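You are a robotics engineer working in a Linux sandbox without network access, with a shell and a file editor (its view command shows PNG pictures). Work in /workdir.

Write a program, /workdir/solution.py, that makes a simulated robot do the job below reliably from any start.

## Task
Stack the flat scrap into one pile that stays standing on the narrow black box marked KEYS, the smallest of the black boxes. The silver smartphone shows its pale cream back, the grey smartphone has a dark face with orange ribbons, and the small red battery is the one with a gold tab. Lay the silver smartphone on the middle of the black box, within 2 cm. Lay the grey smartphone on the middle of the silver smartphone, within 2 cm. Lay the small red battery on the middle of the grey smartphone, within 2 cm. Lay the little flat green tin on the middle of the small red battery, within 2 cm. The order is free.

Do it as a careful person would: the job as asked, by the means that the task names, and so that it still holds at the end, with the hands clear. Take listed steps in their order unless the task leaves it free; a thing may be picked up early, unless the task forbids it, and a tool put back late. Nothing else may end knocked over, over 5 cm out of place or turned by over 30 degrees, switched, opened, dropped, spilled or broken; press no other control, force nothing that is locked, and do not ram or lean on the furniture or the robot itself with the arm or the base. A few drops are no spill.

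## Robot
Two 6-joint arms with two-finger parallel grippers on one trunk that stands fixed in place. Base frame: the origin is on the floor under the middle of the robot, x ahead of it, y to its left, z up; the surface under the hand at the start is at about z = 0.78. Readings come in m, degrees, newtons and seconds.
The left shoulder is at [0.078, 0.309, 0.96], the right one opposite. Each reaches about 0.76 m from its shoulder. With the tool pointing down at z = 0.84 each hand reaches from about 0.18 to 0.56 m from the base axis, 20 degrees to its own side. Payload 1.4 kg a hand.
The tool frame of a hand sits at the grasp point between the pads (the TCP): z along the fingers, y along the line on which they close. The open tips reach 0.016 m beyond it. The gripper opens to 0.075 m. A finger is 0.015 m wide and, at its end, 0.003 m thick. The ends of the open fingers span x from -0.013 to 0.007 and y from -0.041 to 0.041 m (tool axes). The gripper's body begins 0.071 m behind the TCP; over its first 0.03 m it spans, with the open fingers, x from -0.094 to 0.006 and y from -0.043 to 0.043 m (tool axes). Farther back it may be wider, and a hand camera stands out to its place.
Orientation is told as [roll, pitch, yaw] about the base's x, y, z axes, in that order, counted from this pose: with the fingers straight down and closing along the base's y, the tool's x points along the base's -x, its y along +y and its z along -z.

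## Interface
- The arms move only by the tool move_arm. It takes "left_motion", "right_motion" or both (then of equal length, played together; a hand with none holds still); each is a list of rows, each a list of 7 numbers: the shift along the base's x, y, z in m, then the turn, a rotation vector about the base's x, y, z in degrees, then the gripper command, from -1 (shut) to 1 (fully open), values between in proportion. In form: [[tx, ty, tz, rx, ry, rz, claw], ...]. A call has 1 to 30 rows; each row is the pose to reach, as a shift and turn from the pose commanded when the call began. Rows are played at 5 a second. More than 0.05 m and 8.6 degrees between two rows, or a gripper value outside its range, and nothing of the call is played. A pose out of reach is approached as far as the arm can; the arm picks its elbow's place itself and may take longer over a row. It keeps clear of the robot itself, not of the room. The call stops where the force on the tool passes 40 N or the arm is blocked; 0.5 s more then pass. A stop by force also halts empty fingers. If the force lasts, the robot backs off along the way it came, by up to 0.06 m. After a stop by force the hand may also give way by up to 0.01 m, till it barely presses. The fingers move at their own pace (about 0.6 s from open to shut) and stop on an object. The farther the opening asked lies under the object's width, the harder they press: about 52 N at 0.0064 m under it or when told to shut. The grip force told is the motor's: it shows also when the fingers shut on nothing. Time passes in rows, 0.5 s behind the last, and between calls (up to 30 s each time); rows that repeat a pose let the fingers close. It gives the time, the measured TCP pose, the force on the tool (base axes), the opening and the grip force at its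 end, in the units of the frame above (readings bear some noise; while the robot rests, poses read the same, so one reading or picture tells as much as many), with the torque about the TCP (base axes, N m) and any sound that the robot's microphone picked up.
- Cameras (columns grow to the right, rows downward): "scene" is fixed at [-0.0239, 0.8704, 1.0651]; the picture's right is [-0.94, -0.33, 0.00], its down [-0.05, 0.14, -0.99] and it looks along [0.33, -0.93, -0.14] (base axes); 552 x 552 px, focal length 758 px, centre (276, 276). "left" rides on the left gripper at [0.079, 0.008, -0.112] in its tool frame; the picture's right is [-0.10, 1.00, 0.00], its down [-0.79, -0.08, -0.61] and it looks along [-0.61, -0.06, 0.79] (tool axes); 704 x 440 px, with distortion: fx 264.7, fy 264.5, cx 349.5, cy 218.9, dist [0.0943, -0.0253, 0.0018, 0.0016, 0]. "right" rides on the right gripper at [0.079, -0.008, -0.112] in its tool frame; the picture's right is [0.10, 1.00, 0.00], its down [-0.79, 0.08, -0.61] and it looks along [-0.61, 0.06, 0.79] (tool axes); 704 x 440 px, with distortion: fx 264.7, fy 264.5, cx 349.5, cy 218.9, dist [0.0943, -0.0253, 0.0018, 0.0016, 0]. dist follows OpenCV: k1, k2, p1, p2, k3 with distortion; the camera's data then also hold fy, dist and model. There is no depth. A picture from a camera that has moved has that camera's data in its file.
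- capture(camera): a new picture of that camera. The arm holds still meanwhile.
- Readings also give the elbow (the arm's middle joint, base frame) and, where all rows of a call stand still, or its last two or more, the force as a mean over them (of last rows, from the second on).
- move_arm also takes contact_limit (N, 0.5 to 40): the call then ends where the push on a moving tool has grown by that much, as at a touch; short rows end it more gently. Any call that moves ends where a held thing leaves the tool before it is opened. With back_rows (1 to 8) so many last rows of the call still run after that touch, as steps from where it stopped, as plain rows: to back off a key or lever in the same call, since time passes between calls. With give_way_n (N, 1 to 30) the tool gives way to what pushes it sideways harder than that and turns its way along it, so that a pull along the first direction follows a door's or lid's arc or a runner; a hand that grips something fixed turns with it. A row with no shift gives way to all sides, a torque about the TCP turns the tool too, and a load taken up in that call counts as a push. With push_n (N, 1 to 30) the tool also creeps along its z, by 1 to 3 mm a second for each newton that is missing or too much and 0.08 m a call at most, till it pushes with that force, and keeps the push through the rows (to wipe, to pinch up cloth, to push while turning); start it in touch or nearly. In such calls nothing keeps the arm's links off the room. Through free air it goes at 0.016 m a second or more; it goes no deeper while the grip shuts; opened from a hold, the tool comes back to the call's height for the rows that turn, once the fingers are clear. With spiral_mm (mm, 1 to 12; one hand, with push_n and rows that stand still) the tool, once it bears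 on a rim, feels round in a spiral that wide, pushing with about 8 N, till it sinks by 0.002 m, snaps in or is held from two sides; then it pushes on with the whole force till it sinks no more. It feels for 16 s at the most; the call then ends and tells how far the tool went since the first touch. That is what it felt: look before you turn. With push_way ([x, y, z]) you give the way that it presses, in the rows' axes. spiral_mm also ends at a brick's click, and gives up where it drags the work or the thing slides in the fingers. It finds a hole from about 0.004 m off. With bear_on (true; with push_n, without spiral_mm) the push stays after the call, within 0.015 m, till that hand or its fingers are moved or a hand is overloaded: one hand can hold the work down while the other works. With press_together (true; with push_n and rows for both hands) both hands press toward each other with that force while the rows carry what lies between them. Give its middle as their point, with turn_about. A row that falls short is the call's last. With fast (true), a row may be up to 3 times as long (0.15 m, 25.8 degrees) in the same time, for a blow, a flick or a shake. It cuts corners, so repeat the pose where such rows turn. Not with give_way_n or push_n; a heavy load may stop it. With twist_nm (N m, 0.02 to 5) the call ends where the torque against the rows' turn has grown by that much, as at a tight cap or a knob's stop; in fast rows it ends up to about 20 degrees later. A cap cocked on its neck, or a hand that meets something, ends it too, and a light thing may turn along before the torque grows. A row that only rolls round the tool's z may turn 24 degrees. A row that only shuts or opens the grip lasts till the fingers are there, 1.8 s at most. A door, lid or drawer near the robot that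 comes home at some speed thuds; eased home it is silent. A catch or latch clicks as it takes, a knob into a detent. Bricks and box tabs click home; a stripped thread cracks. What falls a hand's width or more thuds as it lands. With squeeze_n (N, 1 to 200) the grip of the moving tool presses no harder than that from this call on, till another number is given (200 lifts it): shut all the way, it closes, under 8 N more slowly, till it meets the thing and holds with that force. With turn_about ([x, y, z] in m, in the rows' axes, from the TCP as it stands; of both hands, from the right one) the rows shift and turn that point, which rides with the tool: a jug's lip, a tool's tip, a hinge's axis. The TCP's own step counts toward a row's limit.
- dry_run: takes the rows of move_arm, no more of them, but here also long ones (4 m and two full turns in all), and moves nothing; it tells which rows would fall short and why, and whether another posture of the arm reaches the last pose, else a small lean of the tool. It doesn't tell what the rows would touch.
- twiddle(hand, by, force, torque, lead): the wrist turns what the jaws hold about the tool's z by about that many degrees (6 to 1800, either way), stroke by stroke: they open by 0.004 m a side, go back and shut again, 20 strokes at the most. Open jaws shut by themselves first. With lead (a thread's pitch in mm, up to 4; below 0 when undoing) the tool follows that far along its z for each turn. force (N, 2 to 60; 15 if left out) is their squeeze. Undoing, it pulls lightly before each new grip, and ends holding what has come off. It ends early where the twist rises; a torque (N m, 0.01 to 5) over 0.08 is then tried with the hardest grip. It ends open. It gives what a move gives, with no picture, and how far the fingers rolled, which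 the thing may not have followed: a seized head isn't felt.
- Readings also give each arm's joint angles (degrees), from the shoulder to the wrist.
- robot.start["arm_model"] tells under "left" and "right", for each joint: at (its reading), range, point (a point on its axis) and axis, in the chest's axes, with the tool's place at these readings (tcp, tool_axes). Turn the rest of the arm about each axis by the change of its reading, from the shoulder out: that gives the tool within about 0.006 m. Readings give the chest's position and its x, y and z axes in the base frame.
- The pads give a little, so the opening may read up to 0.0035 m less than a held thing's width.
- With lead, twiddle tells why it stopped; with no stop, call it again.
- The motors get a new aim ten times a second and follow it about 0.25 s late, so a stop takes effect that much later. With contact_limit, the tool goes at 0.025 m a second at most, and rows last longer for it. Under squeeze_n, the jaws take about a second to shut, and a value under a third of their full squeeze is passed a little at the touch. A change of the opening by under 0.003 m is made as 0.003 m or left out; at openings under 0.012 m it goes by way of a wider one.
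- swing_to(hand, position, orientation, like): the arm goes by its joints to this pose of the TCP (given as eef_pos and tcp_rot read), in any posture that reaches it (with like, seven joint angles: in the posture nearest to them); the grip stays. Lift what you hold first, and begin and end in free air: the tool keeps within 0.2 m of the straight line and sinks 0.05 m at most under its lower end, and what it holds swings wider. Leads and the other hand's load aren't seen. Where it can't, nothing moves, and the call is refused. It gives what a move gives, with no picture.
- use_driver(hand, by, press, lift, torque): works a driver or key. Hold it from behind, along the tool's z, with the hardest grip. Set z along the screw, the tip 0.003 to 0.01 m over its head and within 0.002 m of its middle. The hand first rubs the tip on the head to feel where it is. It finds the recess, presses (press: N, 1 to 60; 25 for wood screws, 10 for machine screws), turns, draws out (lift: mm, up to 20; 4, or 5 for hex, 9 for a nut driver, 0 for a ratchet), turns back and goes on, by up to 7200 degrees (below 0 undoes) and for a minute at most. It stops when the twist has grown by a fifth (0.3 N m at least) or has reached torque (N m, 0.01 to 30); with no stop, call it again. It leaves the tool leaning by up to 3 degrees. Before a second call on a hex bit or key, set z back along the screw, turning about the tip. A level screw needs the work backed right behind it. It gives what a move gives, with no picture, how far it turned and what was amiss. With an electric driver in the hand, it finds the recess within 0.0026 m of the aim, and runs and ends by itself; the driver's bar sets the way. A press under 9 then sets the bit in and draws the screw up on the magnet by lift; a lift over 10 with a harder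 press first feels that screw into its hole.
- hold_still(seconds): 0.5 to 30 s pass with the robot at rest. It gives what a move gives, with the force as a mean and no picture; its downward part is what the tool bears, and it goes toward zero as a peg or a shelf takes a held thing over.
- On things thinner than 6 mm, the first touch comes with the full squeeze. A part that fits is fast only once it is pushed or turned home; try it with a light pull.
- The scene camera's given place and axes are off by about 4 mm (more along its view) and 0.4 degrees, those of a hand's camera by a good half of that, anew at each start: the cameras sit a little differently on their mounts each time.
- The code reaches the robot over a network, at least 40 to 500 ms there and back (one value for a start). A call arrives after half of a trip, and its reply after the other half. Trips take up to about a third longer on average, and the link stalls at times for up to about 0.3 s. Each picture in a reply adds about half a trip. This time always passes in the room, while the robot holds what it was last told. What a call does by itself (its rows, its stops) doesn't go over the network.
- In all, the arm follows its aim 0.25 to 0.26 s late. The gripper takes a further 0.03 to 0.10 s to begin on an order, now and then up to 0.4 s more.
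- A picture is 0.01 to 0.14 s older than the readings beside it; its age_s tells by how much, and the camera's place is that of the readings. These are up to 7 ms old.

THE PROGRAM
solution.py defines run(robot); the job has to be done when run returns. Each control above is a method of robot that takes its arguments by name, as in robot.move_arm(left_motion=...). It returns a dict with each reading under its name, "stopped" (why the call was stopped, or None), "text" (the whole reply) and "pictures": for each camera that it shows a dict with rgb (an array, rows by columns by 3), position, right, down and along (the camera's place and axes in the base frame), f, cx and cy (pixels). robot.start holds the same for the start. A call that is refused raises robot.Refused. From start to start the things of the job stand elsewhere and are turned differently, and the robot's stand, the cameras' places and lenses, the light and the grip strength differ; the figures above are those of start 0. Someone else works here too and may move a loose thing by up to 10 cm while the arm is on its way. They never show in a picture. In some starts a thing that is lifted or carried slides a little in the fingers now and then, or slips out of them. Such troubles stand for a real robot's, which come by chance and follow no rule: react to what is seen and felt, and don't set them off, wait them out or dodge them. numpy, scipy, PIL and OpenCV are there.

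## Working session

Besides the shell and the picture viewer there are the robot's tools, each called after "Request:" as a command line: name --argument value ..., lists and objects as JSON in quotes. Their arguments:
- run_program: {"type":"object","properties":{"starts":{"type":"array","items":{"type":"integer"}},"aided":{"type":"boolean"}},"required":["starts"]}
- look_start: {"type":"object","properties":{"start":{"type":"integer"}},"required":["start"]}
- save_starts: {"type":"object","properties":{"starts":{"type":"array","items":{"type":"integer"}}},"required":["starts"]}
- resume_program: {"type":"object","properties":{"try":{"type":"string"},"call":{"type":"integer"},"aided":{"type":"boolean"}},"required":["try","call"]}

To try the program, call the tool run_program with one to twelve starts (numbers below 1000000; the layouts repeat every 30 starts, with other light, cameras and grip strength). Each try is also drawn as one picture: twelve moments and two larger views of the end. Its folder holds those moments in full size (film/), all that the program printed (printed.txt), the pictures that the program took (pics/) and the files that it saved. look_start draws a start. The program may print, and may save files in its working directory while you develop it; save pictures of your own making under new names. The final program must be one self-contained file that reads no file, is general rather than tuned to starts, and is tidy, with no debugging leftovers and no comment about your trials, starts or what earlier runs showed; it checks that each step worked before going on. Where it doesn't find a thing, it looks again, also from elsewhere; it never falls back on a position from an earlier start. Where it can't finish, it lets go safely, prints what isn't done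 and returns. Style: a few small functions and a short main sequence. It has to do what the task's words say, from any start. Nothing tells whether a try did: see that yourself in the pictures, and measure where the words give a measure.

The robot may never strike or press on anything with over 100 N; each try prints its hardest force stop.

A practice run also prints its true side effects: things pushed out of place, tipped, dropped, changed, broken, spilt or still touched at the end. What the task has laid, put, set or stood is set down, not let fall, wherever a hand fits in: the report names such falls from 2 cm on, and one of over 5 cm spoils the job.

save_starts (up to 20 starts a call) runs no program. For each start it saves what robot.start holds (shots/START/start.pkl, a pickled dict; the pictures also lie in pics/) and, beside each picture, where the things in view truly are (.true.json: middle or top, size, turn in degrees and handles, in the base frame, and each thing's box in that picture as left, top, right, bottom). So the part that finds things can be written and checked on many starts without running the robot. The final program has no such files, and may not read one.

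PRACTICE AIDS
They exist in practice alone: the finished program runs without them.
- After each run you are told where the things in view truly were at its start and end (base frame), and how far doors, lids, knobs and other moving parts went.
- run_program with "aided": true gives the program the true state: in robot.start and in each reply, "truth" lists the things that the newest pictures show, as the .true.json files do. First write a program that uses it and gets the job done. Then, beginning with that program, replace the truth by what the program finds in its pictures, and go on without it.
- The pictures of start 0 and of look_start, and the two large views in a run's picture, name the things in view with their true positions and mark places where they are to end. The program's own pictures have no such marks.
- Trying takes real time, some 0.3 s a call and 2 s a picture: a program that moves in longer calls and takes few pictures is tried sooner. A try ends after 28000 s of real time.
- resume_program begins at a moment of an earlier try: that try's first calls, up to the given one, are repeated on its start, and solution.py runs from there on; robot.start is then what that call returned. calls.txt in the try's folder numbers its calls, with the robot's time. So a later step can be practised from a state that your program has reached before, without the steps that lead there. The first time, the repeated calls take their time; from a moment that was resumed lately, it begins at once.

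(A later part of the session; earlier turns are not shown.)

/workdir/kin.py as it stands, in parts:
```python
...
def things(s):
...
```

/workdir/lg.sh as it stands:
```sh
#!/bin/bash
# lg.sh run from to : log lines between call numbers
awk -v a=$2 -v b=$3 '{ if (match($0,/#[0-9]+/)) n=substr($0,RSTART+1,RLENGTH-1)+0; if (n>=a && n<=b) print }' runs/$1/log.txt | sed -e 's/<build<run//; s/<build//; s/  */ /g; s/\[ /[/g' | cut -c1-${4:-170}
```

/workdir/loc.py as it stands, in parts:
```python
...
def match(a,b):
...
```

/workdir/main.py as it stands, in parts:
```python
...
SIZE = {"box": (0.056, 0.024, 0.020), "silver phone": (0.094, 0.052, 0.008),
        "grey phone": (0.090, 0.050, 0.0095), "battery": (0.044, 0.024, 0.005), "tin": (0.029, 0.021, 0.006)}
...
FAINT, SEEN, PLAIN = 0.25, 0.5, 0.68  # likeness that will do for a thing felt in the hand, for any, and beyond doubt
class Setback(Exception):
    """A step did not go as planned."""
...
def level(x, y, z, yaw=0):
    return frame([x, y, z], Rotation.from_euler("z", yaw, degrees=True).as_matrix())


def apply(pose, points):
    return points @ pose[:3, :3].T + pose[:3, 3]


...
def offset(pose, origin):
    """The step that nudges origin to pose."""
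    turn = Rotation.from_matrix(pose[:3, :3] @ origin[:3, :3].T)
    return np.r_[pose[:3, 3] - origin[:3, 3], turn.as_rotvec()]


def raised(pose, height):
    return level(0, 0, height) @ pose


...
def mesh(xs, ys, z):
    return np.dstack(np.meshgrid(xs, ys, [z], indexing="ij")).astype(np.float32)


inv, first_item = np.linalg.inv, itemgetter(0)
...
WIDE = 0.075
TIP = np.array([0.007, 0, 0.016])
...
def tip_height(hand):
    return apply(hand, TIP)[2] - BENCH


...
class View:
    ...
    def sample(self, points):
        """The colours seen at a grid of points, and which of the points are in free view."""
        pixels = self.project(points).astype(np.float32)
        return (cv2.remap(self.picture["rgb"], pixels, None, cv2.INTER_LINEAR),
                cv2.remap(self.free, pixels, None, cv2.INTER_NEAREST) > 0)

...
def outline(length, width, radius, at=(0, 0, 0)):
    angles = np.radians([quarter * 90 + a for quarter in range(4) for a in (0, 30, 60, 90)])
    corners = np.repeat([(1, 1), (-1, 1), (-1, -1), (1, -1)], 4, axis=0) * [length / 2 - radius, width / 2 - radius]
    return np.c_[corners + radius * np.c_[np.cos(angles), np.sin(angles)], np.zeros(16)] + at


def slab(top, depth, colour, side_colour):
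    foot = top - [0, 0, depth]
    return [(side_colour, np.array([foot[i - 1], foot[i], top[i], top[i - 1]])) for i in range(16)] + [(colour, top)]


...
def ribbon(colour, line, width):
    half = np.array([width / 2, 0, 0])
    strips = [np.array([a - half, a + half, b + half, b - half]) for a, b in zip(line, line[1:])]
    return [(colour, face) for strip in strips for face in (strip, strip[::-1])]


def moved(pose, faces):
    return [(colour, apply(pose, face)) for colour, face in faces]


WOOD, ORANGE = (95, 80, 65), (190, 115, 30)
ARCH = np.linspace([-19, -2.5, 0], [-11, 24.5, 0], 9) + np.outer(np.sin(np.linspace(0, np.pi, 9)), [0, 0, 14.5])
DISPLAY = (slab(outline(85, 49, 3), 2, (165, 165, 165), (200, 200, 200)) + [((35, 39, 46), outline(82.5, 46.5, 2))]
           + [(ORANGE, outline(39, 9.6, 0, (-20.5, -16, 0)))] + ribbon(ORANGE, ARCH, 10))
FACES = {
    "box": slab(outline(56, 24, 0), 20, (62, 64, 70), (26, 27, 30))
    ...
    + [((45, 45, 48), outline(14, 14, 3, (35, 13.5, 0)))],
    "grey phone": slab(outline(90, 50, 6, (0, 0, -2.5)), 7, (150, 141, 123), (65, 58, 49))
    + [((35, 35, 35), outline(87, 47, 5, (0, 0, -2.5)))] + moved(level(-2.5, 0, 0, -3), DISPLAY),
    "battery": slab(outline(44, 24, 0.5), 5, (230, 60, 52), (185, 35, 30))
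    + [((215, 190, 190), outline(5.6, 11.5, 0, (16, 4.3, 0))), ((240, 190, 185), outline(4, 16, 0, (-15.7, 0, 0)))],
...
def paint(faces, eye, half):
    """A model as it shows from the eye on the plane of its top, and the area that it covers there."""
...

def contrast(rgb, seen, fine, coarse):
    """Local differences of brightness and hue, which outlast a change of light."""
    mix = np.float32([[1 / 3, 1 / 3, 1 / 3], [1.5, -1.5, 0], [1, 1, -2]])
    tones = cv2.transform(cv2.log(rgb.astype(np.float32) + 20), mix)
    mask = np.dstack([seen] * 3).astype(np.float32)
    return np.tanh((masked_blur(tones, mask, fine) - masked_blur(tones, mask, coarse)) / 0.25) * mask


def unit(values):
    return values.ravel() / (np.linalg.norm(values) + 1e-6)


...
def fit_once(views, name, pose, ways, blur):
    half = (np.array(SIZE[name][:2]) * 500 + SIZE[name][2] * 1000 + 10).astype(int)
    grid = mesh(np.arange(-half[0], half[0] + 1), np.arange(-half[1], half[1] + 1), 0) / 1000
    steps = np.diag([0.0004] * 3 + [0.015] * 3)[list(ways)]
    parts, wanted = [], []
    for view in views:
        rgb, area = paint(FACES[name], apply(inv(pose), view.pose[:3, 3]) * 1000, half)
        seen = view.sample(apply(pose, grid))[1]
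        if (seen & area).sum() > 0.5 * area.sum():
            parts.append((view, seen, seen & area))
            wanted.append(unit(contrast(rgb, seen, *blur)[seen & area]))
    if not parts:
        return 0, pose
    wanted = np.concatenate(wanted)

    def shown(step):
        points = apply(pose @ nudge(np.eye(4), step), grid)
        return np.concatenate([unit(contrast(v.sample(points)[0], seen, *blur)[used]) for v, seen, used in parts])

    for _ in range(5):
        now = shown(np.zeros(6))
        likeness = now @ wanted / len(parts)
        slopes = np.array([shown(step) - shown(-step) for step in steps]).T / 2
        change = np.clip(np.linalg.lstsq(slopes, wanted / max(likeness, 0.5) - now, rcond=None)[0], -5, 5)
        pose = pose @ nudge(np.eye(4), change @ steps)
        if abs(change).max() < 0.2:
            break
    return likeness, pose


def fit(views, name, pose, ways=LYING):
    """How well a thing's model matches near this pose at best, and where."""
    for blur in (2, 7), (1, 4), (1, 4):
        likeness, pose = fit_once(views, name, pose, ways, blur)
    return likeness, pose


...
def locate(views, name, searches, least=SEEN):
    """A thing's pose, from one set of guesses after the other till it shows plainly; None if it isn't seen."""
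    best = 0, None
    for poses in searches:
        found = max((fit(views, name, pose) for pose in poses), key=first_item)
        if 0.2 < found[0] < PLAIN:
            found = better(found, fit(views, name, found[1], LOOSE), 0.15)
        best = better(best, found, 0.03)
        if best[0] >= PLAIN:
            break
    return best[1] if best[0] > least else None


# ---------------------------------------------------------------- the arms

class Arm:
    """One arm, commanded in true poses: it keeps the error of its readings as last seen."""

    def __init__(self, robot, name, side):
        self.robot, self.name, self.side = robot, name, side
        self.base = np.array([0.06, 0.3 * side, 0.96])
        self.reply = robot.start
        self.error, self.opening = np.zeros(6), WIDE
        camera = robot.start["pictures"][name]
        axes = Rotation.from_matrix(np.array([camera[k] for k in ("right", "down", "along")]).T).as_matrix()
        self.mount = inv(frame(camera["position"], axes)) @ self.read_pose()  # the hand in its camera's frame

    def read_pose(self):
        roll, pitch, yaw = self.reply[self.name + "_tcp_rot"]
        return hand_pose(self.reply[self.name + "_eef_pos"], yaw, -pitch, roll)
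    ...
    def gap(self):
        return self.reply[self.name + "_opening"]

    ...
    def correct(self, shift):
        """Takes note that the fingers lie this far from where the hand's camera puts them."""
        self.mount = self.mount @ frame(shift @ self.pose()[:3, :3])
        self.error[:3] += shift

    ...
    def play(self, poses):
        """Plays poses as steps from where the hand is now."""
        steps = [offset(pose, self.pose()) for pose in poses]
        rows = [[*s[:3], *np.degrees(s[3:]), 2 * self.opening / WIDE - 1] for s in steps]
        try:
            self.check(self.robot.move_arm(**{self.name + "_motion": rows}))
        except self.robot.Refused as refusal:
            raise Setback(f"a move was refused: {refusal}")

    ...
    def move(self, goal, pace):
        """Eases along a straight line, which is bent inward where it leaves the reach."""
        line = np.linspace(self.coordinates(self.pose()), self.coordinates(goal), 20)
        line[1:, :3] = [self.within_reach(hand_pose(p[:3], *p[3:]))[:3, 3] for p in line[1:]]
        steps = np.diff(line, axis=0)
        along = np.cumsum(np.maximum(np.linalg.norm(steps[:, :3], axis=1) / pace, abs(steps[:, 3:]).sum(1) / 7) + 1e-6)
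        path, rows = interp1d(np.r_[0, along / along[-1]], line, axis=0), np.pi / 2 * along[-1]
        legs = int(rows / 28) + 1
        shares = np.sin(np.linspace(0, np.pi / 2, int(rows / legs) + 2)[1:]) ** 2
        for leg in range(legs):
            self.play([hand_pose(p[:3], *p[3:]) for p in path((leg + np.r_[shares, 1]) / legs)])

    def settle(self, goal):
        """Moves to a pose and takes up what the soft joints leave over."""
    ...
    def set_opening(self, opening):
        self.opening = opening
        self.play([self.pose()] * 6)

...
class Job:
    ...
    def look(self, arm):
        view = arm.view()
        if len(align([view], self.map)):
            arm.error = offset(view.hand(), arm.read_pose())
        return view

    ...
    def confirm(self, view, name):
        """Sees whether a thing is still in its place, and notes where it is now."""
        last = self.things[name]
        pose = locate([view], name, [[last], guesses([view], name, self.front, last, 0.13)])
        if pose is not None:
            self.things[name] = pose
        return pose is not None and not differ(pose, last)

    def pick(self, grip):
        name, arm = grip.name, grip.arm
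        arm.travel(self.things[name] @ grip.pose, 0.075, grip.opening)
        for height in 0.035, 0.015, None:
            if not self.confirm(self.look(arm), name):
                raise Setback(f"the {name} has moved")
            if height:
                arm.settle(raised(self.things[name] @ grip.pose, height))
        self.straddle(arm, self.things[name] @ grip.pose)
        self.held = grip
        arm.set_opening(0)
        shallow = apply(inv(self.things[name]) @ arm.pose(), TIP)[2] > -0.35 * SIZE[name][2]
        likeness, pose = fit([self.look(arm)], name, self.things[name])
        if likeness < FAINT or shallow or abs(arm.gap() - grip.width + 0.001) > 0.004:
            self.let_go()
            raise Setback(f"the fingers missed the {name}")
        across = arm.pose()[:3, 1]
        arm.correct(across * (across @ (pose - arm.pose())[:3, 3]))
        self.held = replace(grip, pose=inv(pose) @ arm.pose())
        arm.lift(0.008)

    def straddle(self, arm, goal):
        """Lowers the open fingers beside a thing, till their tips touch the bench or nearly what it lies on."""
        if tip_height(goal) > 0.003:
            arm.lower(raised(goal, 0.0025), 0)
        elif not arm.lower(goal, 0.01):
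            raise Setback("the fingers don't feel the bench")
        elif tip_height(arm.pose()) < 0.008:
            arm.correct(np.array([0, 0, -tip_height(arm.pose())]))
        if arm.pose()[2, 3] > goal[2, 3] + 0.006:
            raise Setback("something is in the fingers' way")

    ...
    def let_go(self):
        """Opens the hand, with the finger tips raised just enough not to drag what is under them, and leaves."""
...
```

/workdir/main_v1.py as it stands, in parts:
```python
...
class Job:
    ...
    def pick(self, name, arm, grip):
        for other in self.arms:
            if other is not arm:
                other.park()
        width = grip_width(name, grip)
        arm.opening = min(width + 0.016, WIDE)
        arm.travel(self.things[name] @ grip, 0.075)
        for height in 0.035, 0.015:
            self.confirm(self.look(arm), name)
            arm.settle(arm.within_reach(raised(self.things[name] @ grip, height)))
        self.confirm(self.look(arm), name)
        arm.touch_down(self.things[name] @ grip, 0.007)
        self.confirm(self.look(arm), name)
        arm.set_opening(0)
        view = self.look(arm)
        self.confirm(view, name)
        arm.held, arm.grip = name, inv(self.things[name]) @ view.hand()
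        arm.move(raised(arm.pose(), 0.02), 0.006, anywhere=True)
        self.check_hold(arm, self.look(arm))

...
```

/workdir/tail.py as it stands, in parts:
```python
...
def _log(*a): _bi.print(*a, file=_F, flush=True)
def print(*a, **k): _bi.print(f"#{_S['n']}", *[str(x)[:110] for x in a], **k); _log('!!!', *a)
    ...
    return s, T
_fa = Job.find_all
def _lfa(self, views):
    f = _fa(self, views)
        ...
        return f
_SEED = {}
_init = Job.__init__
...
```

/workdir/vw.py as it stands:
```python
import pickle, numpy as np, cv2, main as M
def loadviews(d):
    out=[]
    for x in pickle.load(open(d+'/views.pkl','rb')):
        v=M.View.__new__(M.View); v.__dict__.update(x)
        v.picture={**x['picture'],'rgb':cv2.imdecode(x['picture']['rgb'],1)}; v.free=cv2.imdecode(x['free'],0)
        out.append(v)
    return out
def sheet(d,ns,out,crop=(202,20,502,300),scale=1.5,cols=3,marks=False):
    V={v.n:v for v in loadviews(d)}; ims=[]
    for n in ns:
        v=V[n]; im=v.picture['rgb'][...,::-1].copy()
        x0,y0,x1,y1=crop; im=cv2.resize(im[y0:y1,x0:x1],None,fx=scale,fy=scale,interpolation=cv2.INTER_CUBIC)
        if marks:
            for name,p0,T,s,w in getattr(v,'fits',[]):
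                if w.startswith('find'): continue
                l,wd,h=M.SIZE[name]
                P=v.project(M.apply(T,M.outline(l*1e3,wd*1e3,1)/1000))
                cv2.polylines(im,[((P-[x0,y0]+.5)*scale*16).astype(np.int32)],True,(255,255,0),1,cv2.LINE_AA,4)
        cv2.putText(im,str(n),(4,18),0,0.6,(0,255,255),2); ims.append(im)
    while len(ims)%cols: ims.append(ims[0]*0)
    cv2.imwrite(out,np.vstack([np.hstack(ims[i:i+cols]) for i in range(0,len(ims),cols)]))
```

```bash
cd /workdir && python - <<'E'
s=open('main.py').read()
def rep(a,b):
    global s
    assert s.count(a)==1,(s.count(a),a)
    s=s.replace(a,b)
rep('''DISPLAY = (slab(outline(85, 49, 3), 2, (165, 165, 165), (200, 200, 200)) + [((35, 39, 46), outline(82.5, 46.5, 2))]
           + [(ORANGE, outline(39, 9.6, 0, (-20.5, -16, 0)))] + ribbon(ORANGE, ARCH, 10))
''','''DISPLAY = moved(level(-2.5, 0, 0, -3), slab(outline(85, 49, 3), 2, (165, 165, 165), (200, 200, 200))
                + [((35, 39, 46), outline(82.5, 46.5, 2)), (ORANGE, outline(39, 9.6, 0, (-20.5, -16, 0)))]
                + ribbon(ORANGE, ARCH, 10))
BODY = (slab(outline(90, 50, 6, (0, 0, -2.5)), 7, (150, 141, 123), (65, 58, 49))
        + [((35, 35, 35), outline(87, 47, 5, (0, 0, -2.5)))])
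''')
rep('''    "grey phone": slab(outline(90, 50, 6, (0, 0, -2.5)), 7, (150, 141, 123), (65, 58, 49))
    + [((35, 35, 35), outline(87, 47, 5, (0, 0, -2.5)))] + moved(level(-2.5, 0, 0, -3), DISPLAY),
''','''    "grey phone": BODY + DISPLAY,
''')
rep('''def contrast(rgb, seen, fine, coarse):''','''def painted_points(half):
    """The points of a model's top plane, in metres, that the pixels of its painting stand for."""
    return mesh(np.arange(-half[0], half[0] + 1), np.arange(-half[1], half[1] + 1), 0) / 1000


def contrast(rgb, seen, fine, coarse):''')
rep('''    grid = mesh(np.arange(-half[0], half[0] + 1), np.arange(-half[1], half[1] + 1), 0) / 1000
    steps = np.diag''','''    grid = painted_points(half)
    steps = np.diag''')
rep('''    return best[1] if best[0] > least else None

''','''    return best[1] if best[0] > least else None


def midway(view, pose):
    """The pose halfway between the grey phone's loose display and its body, so that the fingers close on both."""
    def likeness(shift):
        x, y, yaw = shift
        model = paint(moved(level(x, y, 0, yaw), BODY) + DISPLAY, eye, half)[0]
        return shown @ unit(contrast(model, seen, 1.5, 6))

    eye, half = apply(inv(pose), view.pose[:3, 3]) * 1000, np.array([72, 52])
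    rgb, seen = view.sample(apply(pose, painted_points(half)))
    shown = unit(contrast(rgb, seen, 1.5, 6))
    best = max(itertools.product(range(-15, 16, 5), range(-18, 19, 3), range(-21, 22, 7)), key=likeness)
    if likeness(best) < likeness((0, 0, 0)) + 0.05:
        return pose
    return pose @ level(best[0] / 2000, best[1] / 2000, 0, best[2] / 2)

''')
rep('''        self.error, self.opening = np.zeros(6), WIDE
''','''        self.error, self.opening = np.zeros(6), WIDE
        self.height_doubt = 0.008  # of the finger tips, till they have felt the bench
''')
rep('''        steps = [offset(pose, self.pose()) for pose in poses]
''','''        steps = [offset(pose, self.pose()) for pose in poses]
        lead_in = int(max(np.linalg.norm(steps[0][:3]) / 0.045, np.linalg.norm(steps[0][3:]) / 0.14))
        steps[:1] = np.linspace(0, steps[0], lead_in + 2)[1:]
''')
rep("legs = int(rows / 28) + 1","legs = int(rows / 26) + 1")
rep('''        for height in 0.035, 0.015, None:
            if not self.confirm(self.look(arm), name):
                raise Setback(f"the {name} has moved")
            if height:
                arm.settle(raised(self.things[name] @ grip.pose, height))
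        self.straddle(arm, self.things[name] @ grip.pose)
        self.held = grip
        arm.set_opening(0)
        shallow = apply(inv(self.things[name]) @ arm.pose(), TIP)[2] > -0.35 * SIZE[name][2]
        likeness, pose = fit([self.look(arm)], name, self.things[name])
        if likeness < FAINT or shallow or abs(arm.gap() - grip.width + 0.001) > 0.004:
            self.let_go()
''','''        for height in 0.035, 0.015:
            arm.settle(raised(self.sight(arm, name) @ grip.pose, height))
        self.things[name] = self.sight(arm, name)
        self.straddle(arm, self.things[name] @ grip.pose)
        self.held = grip
        arm.set_opening(0)
        shallow = apply(inv(self.things[name]) @ arm.pose(), TIP)[2] > -0.35 * SIZE[name][2]
        slack = 0.001 if name == "grey phone" else 0.004  # its display alone is only a little narrower
        likeness, pose = fit([self.look(arm)], name, self.things[name])
        if likeness < FAINT or shallow or abs(arm.gap() - grip.width + 0.0006) > slack:
            self.let_go()
''')
rep('''    def pick(self, grip):
''','''    def sight(self, arm, name):
        """Where to take a thing, by a new picture."""
        view = self.look(arm)
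        if not self.confirm(view, name):
            raise Setback(f"the {name} has moved")
        return midway(view, self.things[name]) if name == "grey phone" else self.things[name]

    def pick(self, grip):
''')
rep('''        elif tip_height(arm.pose()) < 0.008:
            arm.correct(np.array([0, 0, -tip_height(arm.pose())]))
        if arm.pose()[2, 3] > goal[2, 3] + 0.006:
''','''        elif tip_height(arm.pose()) < arm.height_doubt:
            arm.correct(np.array([0, 0, -tip_height(arm.pose())]))
            arm.height_doubt = 0.003
        if arm.pose()[2, 3] > goal[2, 3] + 0.0045:
''')
open('main.py','w').write(s)
t=open('tail.py').read()
if '_midway' not in t:
    t=t.replace("_fa = Job.find_all\n","""_midway = midway
def midway(view, pose):
    T = _midway(view, pose)
    if T is not pose: _log('  MIDWAY', offset(inv(pose) @ T, np.eye(4)) * _U); print('midway')
    return T
_fa = Job.find_all
""")
    open('tail.py','w').write(t)
E
cat main.py tail.py > solution.py; python -c "import solution" ; awk 'length>120' main.py; sed -n 176,184p runs/018_start93/calls.txt | cut -c1-150
grep -h "CORRECT" runs/01[1-8]*/log.txt | awk '{print}' | python -c "
import sys,re
v=[float(re.findall(r'-?[\d.]+',l)[2]) for l in sys.stdin if re.match(r'CORRECT \w+ \[ ?0\. +0\. ',l)]
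import numpy as np
print(np.sort(v))"
```

```text
176 289.1 s move_arm
177 290.3 s move_arm
178 290.6 s capture
179 293.3 s move_arm
180 294.6 s hold_still
181 296.8 s move_arm
182 298.0 s move_arm
183 302.2 s move_arm
184 306.4 s move_arm
[-5.9 -4.7 -4.4 -3.6 -3.3 -3.2 -3.  -2.6 -2.4 -2.4 -2.2 -2.2 -2.2 -2.1
 -2.1 -2.1 -2.1 -2.1 -1.9 -1.8 -1.7 -1.7 -1.7 -1.6 -1.5 -1.4 -1.3 -1.3
 -1.2 -1.2 -1.1 -1.  -0.9 -0.9 -0.9 -0.8 -0.8 -0.8 -0.7 -0.7 -0.7 -0.6
 -0.6 -0.6 -0.6 -0.6 -0.6 -0.6 -0.6 -0.6 -0.5 -0.5 -0.5 -0.5 -0.5 -0.5
 -0.5 -0.5 -0.5 -0.5 -0.5 -0.5 -0.5 -0.5 -0.4 -0.4 -0.4 -0.4 -0.4 -0.4
 -0.4 -0.4 -0.4 -0.4 -0.4 -0.3 -0.3 -0.3 -0.3 -0.3 -0.3 -0.3 -0.3 -0.3
 -0.3 -0.3 -0.3 -0.3 -0.2 -0.2 -0.2 -0.2 -0.2 -0.2 -0.2 -0.2 -0.2 -0.2
 -0.2 -0.2 -0.2 -0.2 -0.2 -0.2 -0.2 -0.2 -0.1 -0.1 -0.1 -0.1 -0.1 -0.1
 -0.1 -0.1 -0.1 -0.1 -0.1 -0.1 -0.1 -0.1 -0.1 -0.1 -0.1 -0.1 -0.1 -0.1
 -0.1 -0.1 -0.1  0.   0.   0.   0.  -0.  -0.  -0.   0.   0.   0.   0.
  0.  -0.  -0.   0.  -0.   0.   0.   0.   0.  -0.  -0.   0.  -0.   0.
  0.  -0.   0.1  0.1  0.1  0.1  0.1  0.1  0.1  0.1  0.1  0.1  0.1  0.1
  0.1  0.1  0.2  0.2  0.2  0.2  0.2  0.2  0.2  0.2  0.2  0.2  0.2  0.2
  0.2  0.2  0.2  0.2  0.2  0.2  0.3  0.3  0.3  0.3  0.3  0.3  0.3  0.3
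  0.3  0.3  0.3  0.3  0.3  0.3  0.4  0.4  0.4  0.4  0.4  0.4  0.4  0.5
  0.5  0.5  0.5  0.5  0.5  0.5  0.6  0.6  0.6  0.6  0.6  0.6  0.6  0.6
  0.6  0.6  0.7  0.7  0.7  0.7  0.7  0.7  0.7  0.7  0.7  0.8  0.8  0.8
  0.9  0.9  0.9  0.9  0.9  0.9  1.   1.   1.   1.1  1.1  1.1  1.2  1.2
  1.3  1.3  1.6  1.7  1.9  2.1  2.1  2.2  2.2  2.3  2.3  2.4  2.5  2.5
  3.1  3.2  3.3  3.9  4.2  4.5  4.8  5.2  5.2  5.2  5.2  5.2]
```

```bash
cd /workdir && cat main.py tail.py | sed "s/^_SEED = {}/_SEED = {'box': (255,-181.4,800,-86.3), 'silver phone': (256,-182.3,808,-87.5)}/" > solution.py && grep -n "^_SEED" solution.py
```

```text
1040:_SEED = {'box': (255,-181.4,800,-86.3), 'silver phone': (256,-182.3,808,-87.5)}
```

Request:
resume_program --try "018_start93" --call 182

```text
start 93: the program ran to its end; ended at 675 s after 235 calls; force stops 0; side effects: none; picture: runs/019_start93/film.png
truly, at the start (base frame, m): old smartphone middle [0.347, 0.037, 0.784], turned -90.0 degrees; spares box middle [0.26, -0.185, 0.79], turned -89.0 degrees; old smartphone middle [0.32, -0.22, 0.783], turned -90.0 degrees; small scrap battery middle [0.412, 0.007, 0.782], turned -90.0 degrees; solder wick tin middle [0.413, -0.068, 0.783], turned 0.0 degrees; phone display middle [0.32, -0.218, 0.795], turned -93.0 degrees; iron cord middle [0.552, -0.352, 0.786]; charging socket middle [0.545, 0.176, 0.781], turned -40.0 degrees; SIM adapter middle [0.632, -0.327, 0.781], turned 4.0 degrees; USB cable plug middle [0.618, 0.178, 0.898], turned -92.0 degrees; station heat knob middle [0.649, -0.336, 0.807], turned to -120.0 degrees (shut -120.0, open 120.0); plastic card middle [0.665, -0.294, 0.78], turned -178.0 degrees; USB cable plug middle [0.639, 0.18, 0.863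], turned -100.0 degrees; station power switch middle [0.685, -0.32, 0.813], turned to -10.0 degrees (shut -10.0, open 10.0); USB cable middle [0.62, 0.182, 1.118]; flux syringe middle [0.628, 0.192, 0.789], turned -155.0 degrees
truly, at the end (base frame, m): old smartphone middle [0.262, -0.186, 0.804], turned -88.0 degrees; spares box middle [0.26, -0.185, 0.79], turned -89.0 degrees; old smartphone middle [0.261, -0.191, 0.811], turned -95.0 degrees; small scrap battery middle [0.258, -0.199, 0.82], turned -27.0 degrees; solder wick tin middle [0.259, -0.199, 0.826], turned -28.0 degrees; phone display middle [0.26, -0.185, 0.823], turned -91.0 degrees; iron cord middle [0.552, -0.352, 0.786]; soldering iron middle [0.565, -0.624, 0.811], turned 0.0 degrees; card reader middle [0.601, 0.268, 0.784], turned -178.0 degrees; iron rest middle [0.565, -0.615, 0.8], turned -90.0 degrees; station heat knob middle [0.649, -0.336, 0.807], turned to -120.0 degrees (shut -120.0, open 120.0); SIM adapter middle [0.632, -0.327, 0.781], turned 4.0 degrees; USB cable plug middle [0.618, 0.178, 0.898], turned -92.0 degrees; USB cable middle [0.62, 0.182, 1.118]; USB cable middle [0.639, 0.188, 1.101]; USB cable plug middle [0.639, 0.18, 0.863], turned -100.0 degrees
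truly, parts that move: station heat knob turns from -120 (shut) to 120 (open) degrees: -120 at the start, -120 to -120 on the way, -120 at the end; station power switch turns from -10 (shut) to 10 (open) degrees: -10 at the start, -10 to -10 on the way, -10 at the end
#26 midway
#31 midway
#34 midway
#233 The pile stands.
```

```bash
cd /workdir && export OMP_NUM_THREADS=1 OPENBLAS_NUM_THREADS=1 && ./lg.sh 019_start93 24 75 170; python - <<'E'
import vw
V=vw.loadviews('runs/019_start93'); ns=[v.n for v in V if 30<=v.n<=80]; print(ns)
vw.sheet('runs/019_start93',ns[:9],'viz/s93c.png',marks=True)
E
```

```text
 #24 t368.8 r move<travel<pick n20 ask[49.1 331.2 -103.2] got[49.1 329.8 -101.3] rot[-0.9 -0.1 0.5] z76.8 F[-3.2, -2.2, -0.7] o0.072 g0.0
LOOK #26 specks 1923 change[-0.5 -0.1 2.2 0.7 0.1 -0.2] err[-4. -6.4 -2.9 0.2 2.8 -0.6] tipz 79.1
 guess grey phone s=0.70 at[320.5 -95.4 789.5 144.8 0. 0. ]
 MIDWAY [0. -6. 0. 0. 0. -7.]
!!! midway
 #27 t375.2 r move<settle<pick n7 ask[3.7 6. -44.1] got[7.9 8.3 -40.6] rot[-0.2 -0.7 0.1] z38.4 F[1.4, -0.2, 1.6] o0.072 g0.1
 #28 t376.4 r move<settle<pick n2 ask[-4.2 -2.3 -3.5] got[-5.5 -2.9 -5.1] rot[-0.5 -0.1 -0.1] z33.3 F[0.7, 0.3, 0.4] o0.072 g0.0
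 #29 t377.6 r move<settle<pick n2 ask[1.3 0.6 1.6] got[-0.3 -0.1 0.1] rot[-0.2 0.2 -0.2] z33.5 F[-2.3, -1.8, 0.1] o0.072 g0.0
 #30 t378.8 r move<settle<pick n2 ask[1.6 0.7 1.5] got[0.8 0.3 0.2] rot[-0. 0.2 -0.2] z33.7 F[-2.2, -0.8, 0.0] o0.072 g0.0
LOOK #31 specks 917 change[-0.6 0.2 0.3 -0.2 -0.2 0.2] err[-4.5 -6.1 -2.6 0. 2.7 -0.5] tipz 34.0
 guess grey phone s=0.66 at[320.6 -95.6 789.5 145. 0. 0. ]
 FIT locate<confirm<sight grey phone s=0.70 own[-2. -0.4 -4.1 6. 0.8 -0.2] at[322.4 -96.4 785.4 144.8 0.8 6. ]
 guess grey phone s=0.66 at[320.6 -95.6 789.5 145. 0. 0. ]
 guess grey phone s=0.42 at[375.2 -98.2 789.5 -36. 0. 0. ]
 FIT locate<confirm<sight grey phone s=0.70 own[-2. -0.4 -4.1 6.1 0.9 -0.2] at[322.4 -96.4 785.4 144.8 0.9 6.1]
 MIDWAY [0. -6. 0. 0. 0. -7.]
!!! midway
 #32 t385.0 r move<settle<pick n4 ask[1.4 0. -19. ] got[4.8 3.1 -15. ] rot[0.4 -0.7 0.1] z19.0 F[0.7, 1.9, 1.5] o0.072 g0.1
 #33 t386.2 r move<settle<pick n2 ask[-3.4 -3.1 -4. ] got[-3.6 -2.8 -4.4] rot[0. 0.1 0.1] z14.6 F[2.0, 1.4, 1.9] o0.072 g0.0
LOOK #34 specks 695 change[-0.2 -0.2 0.6 0. 0.1 0.1] err[-4.7 -6.3 -2. 0.1 2.8 -0.4] tipz 15.3
 guess grey phone s=0.66 at[320.6 -95.5 789.5 145. 0. 0. ]
 FIT locate<confirm<sight grey phone s=0.70 own[-1.9 -0.3 -3.7 5. 0.7 -0.2] at[322.3 -96.4 785.8 144.8 0.7 5. ]
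 guess grey phone s=0.66 at[320.6 -95.5 789.5 145. 0. 0. ]
 guess grey phone s=0.44 at[375. -97.9 789.5 -35.7 0. 0. ]
 FIT locate<confirm<sight grey phone s=0.70 own[-1.9 -0.3 -3.6 5.1 0.7 -0.2] at[322.3 -96.3 785.9 144.8 0.7 5.1]
 MIDWAY [0. -6. 0. 0. 0. -7.]
!!! midway
 #35 t391.8 r lower<straddle<pick n2 ask[0.3 -0. -6. ] got[1.6 -0.6 -4.9] rot[0.2 0.2 0. ] z10.4 F[-0.2, 1.4, 1.8] o0.072 g0.1
 #36 t393.0 r lower<straddle<pick n2 ask[-1.3 0.6 -4.1] got[-1.5 0.3 -4.8] rot[0.2 0.2 0.1] z5.6 F[1.2, -0.1, 1.5] o0.072 g0.1
 #37 t394.2 r lower<straddle<pick n2 ask[0.2 0.3 -2.2] got[-0.8 -0.7 -1.5] rot[-0. 0.1 0.2] z4.0 F[0.1, 0.4, 2.0] o0.072 g0.0
 #38 t395.5 r lower<straddle<pick n2 ask[1. 1. -2.] got[0.4 0.8 -3.1] rot[0. 0.1 0. ] z0.9 F[0.3, -0.8, 1.3] o0.072 g0.0
 #39 t396.7 r lower<straddle<pick n2 ask[0. 0. -2.] got[0.9 0.5 -1.8] rot[0.1 -0.2 0. ] z-0.9 F[-0.6, -0.8, 1.1] o0.072 g0.1
 #40 t397.9 r lower<straddle<pick n2 ask[0. 0. -2.] got[0. 0. -0.6] rot[0. 0. 0.] z-1.5 F[1.1, 0.0, 3.3] o0.072 g0.1
 #41 t399.1 r lower<straddle<pick n2 ask[0. 0. -2.] got[0.3 -0.2 -0.1] rot[-0. 0. -0.1] z-1.6 F[-1.0, -0.9, 3.7] o0.072 g0.0
 #42 t400.3 r lower<straddle<pick n2 ask[0. 0. -2.] got[-0.2 0.2 -0.2] rot[0. -0. 0.1] z-1.8 F[-1.3, -1.0, 5.4] o0.072 g0.1
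 #43 t401.5 r lower<straddle<pick n2 ask[0. 0. 4.] got[0. -0.1 0.4] rot[0. 0. 0.] z-1.4 F[-0.1, -1.4, 2.7] o0.072 g0.0
CORRECT right [0. 0. 1.4] -> [1. -4.7 135.6]
 #44 t403.7 r set_opening<pick n6 ask[0. 0. 0.] got[0. 0.5 0. ] rot[-0.1 -0.1 -0.4] z-0.0 F[1.4, -0.2, 2.8] o0.0497 g53.0
LOOK #45 specks 489 change[0.9 -1. 0.4 0.1 0. -0.2] err[-3.8 -7.3 -0.2 0.2 2.8 -0.6] tipz 0.4
 FIT pick grey phone s=0.74 own[-2.5 -0.9 0. 0. 0. 3.9] at[326.4 -91.7 789.5 141.9 0. 0. ]
CORRECT right [0.1 0.1 0. ] -> [1.1 -4.7 135.6]
 #46 t405.7 r lift<pick n2 ask[0. 0. 4.] got[-0.1 0. 0.2] rot[0.1 0.1 -0. ] z0.6 F[0.8, 0.4, 1.2] o0.0497 g53.1
 #47 t406.9 r lift<pick n2 ask[0.1 0. 4. ] got[-0.3 -0.5 0.5] rot[-0.1 0.2 -0. ] z1.1 F[1.2, -0.5, -1.2] o0.0497 g53.5
 #48 t408.1 r lift<pick n2 ask[0.4 0.5 4. ] got[-3.4 -2.1 0.4] rot[-0.6 1. -0. ] z1.6 F[-0.3, -1.0, -3.0] o0.0497 g53.3
 #49 t409.2 r lift<pick n2 ask[3.8 2.6 4. ] got[0.5 0.2 1.1] rot[-0.6 0.8 0.1] z2.6 F[0.4, 0.7, -4.0] o0.0497 g53.5
 #50 t410.4 r lift<pick n2 ask[3.3 2.4 4. ] got[4. 1.9 4.6] rot[-0.1 -0.3 0. ] z7.2 F[0.2, -0.7, -3.2] o0.0497 g52.7
 #51 t411.6 r lift<pick n2 ask[-0.7 0.5 4. ] got[0. 0.3 3.3] rot[-0. -0.5 0. ] z10.5 F[1.0, -1.0, -3.6] o0.0497 g52.8
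LOOK #52 specks 602 change[-0.3 -0.4 -1.3 -0.1 0. 0. ] err[-4. -7.6 -1.5 0.1 2.8 -0.6] tipz 9.2
 guess grey phone s=0.74 at[326.9 -92.3 798.3 141.8 0.5 -0.1]
 #53 t414.7 r move<travel<carry n6 ask[0. 0. 42.6] got[1.4 0.7 42.4] rot[-0. 0. 0.] z51.6 F[0.6, -0.5, -2.9] o0.0497 g52.9
 #54 t418.7 r move<travel<carry n16 ask[9.1 -37.6 0.1] got[10. -33.7 7.4] rot[3.5 2. -0.3] z59.1 F[-3.3, -1.3, -1.7] o0.0497 g53.0
 #55 t422.7 r move<travel<carry n16 ask[8.2 -41.4 -7.2] got[8.6 -40.5 -11. ] rot[2.1 2.6 0.2] z47.8 F[2.9, 3.0, -2.2] o0.0497 g53.3
LOOK #57 specks 685 change[-2.3 4.7 -1.1 0.2 0.5 0.2] err[-6.3 -2.9 -2.5 0.3 3.4 -0.5] tipz 46.7
 guess grey phone s=0.72 at[344.5 -162. 836. -87. 2.4 -3. ]
 guess silver phone s=0.73 at[257.5 -183.8 808. -87. 0. 0. ]
 #58 t426.3 r move<travel<carry n2 ask[0. 0. 7.7] got[-2.8 -1.9 6.4] rot[-0.1 0.3 -0.1] z53.1 F[3.0, 2.4, -2.8] o0.0497 g52.5
 #59 t428.3 r move<travel<carry n6 ask[-84.5 -19.6 1. ] got[-81.2 -18.2 4.7] rot[0.6 -0. 0.5] z58.0 F[3.1, 1.1, -1.5] o0.0497 g52.8
 #61 t431.0 r move<settle<place n3 ask[-3.2 -1.4 -9.6] got[-2.3 -0.7 -6.2] rot[0.5 -0.7 0.1] z51.8 F[0.4, -1.1, -0.2] o0.0497 g52.9
 #62 t432.2 r move<settle<place n2 ask[-0.9 -0.7 -3.4] got[-1.6 -0.6 -4.8] rot[-0.1 -0. -0.3] z47.1 F[-0.2, -1.6, 0.5] o0.0497 g52.4
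 #63 t433.5 r move<settle<place n2 ask[0.7 -0.1 1.4] got[-0.4 -1.2 0.3] rot[-0.3 0.2 0. ] z47.4 F[-0.6, -1.1, -2.1] o0.0497 g52.5
 #64 t434.7 r move<settle<place n2 ask[1.1 1.1 1.1] got[0.1 0.1 0.1] rot[-0.3 0.2 -0.1] z47.5 F[-1.3, -2.0, -1.8] o0.0497 g52.4
LOOK #65 specks 683 change[2.1 -1.4 -0.1 -0.4 -0.2 -0.1] err[-4.2 -4.3 -2.6 -0.2 3.2 -0.5] tipz 47.5
 guess grey phone s=0.71 at[258.7 -186.2 836.5 -87. -0.7 -0.1]
 #66 t436.8 r move<settle<place n2 ask[-1.2 2.3 -6. ] got[2.9 3.9 -2.4] rot[0.3 -0.9 -0.2] z44.9 F[-1.6, -1.2, 0.0] o0.0497 g53.0
 #67 t438.0 r move<settle<place n2 ask[-4.1 -1.6 -3.6] got[-4.3 -1.2 -3.9] rot[0.2 -0. 0. ] z41.1 F[-1.7, -0.5, -0.5] o0.0497 g52.5
LOOK #68 specks 608 change[0.3 -0.6 0. -0.1 -0. 0. ] err[-3.9 -5. -2.6 -0.3 3.1 -0.5] tipz 41.1
 guess grey phone s=0.70 at[257.7 -184. 830.2 -86.9 0.1 0.1]
 #69 t440.1 r lower<place n2 ask[-0.1 0.2 -5.1] got[-0.4 0.2 -3.7] rot[-0. 0.1 0.1] z37.4 F[-0.2, 0.4, 1.1] o0.0497 g52.7
 #70 t441.2 r lower<place n2 ask[0.3 0. -3.6] got[0.7 0.1 -3.4] rot[-0. 0.1 0.1] z34.0 F[-0.3, -0.2, -0.3] o0.0494 g52.2
 #71 t442.4 r lower<place n2 ask[-0.4 -0.1 -2.2] got[-0.7 -0.2 -2.5] rot[-0. 0.1 0.1] z31.5 F[0.0, -0.6, 1.0] o0.0494 g52.7
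 #72 t443.7 r lower<place n2 ask[0. 0. -2.] got[-0.1 -0.3 -2.6] rot[-0.1 0.1 0. ] z28.9 F[-0.1, -0.2, 0.1] o0.0494 g52.8
 #73 t444.9 r lower<place n2 ask[0. 0. -2.] got[0.5 0.5 -1.3] rot[0.1 -0.1 -0. ] z27.6 F[-0.5, 0.5, 1.7] o0.0494 g52.3
 #74 t446.1 r lower<place n2 ask[0. 0. -2.] got[-0.1 0.3 -0.3] rot[0. 0. 0.1] z27.3 F[0.4, -0.2, 2.4] o0.0494 g52.4
 #75 t447.3 r lower<place n2 ask[0. 0. -2.] got[0. 0.1 -0.5] rot[-0. -0. -0.1] z26.8 F[0.2, -1.3, 6.2] o0.0494 g53.0
[31, 34, 45, 52, 57, 65, 68]
```

View /workdir/viz/s93c.png

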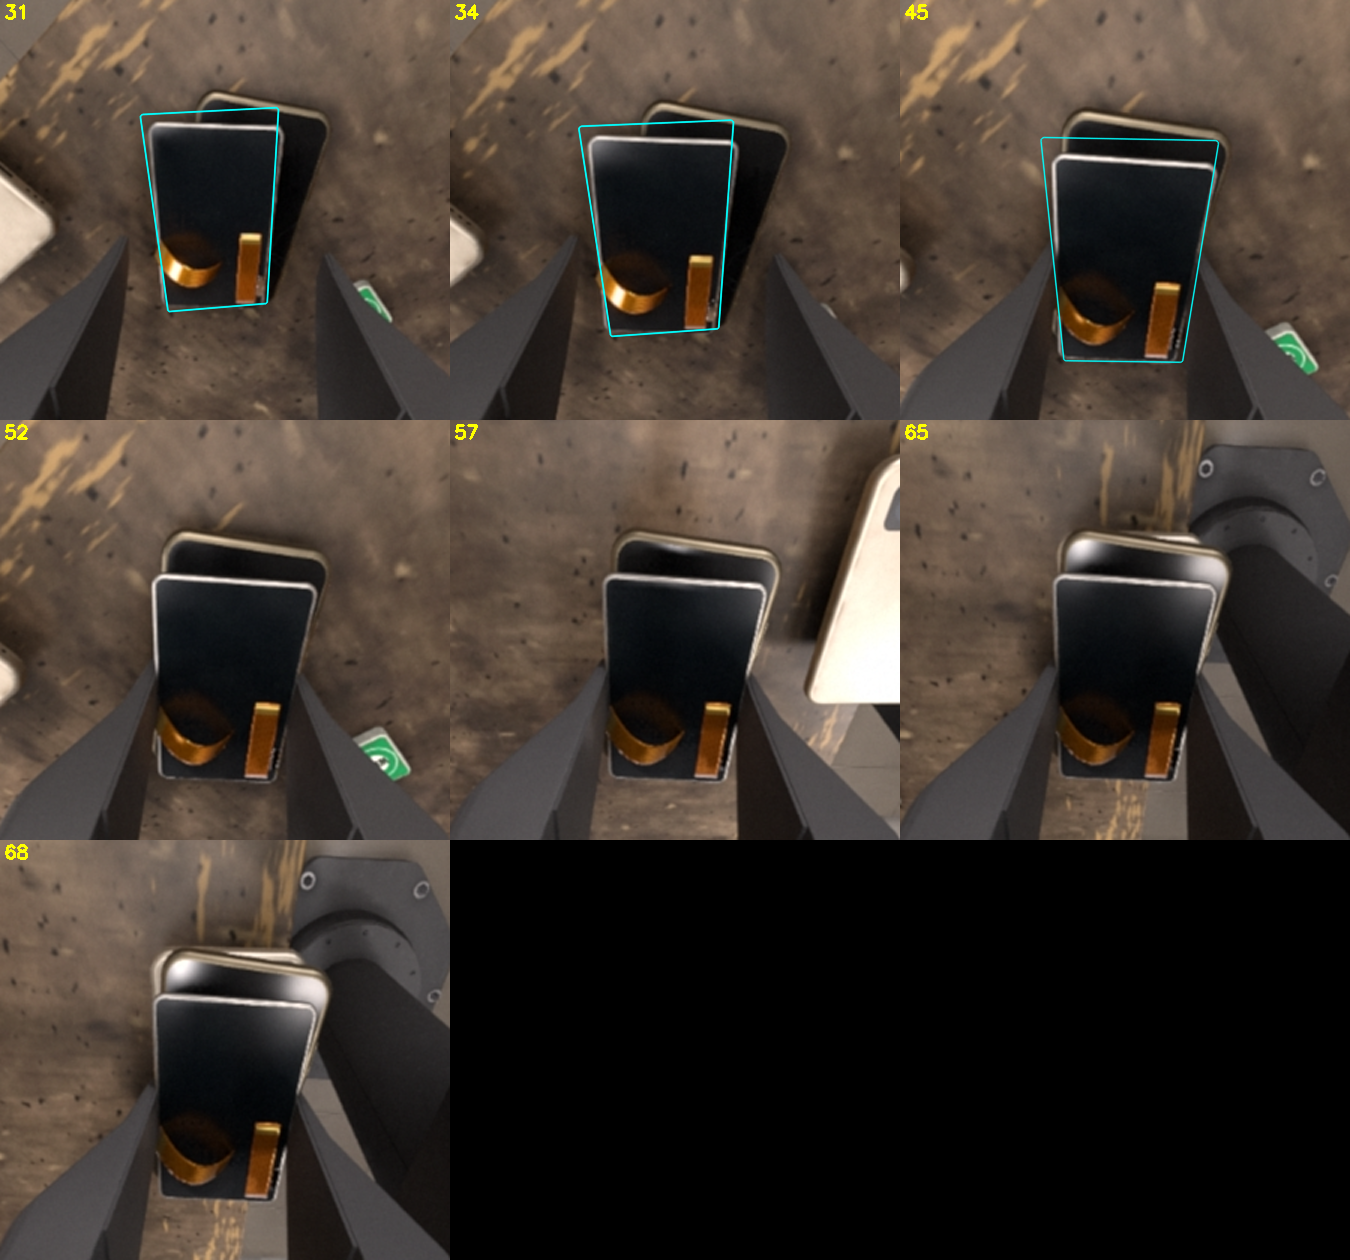

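```bash
cd /workdir && cp main.py main_v8.py && cat main.py tail.py > solution.py && grep -n "^_SEED" solution.py
```

```text
1040:_SEED = {}
```

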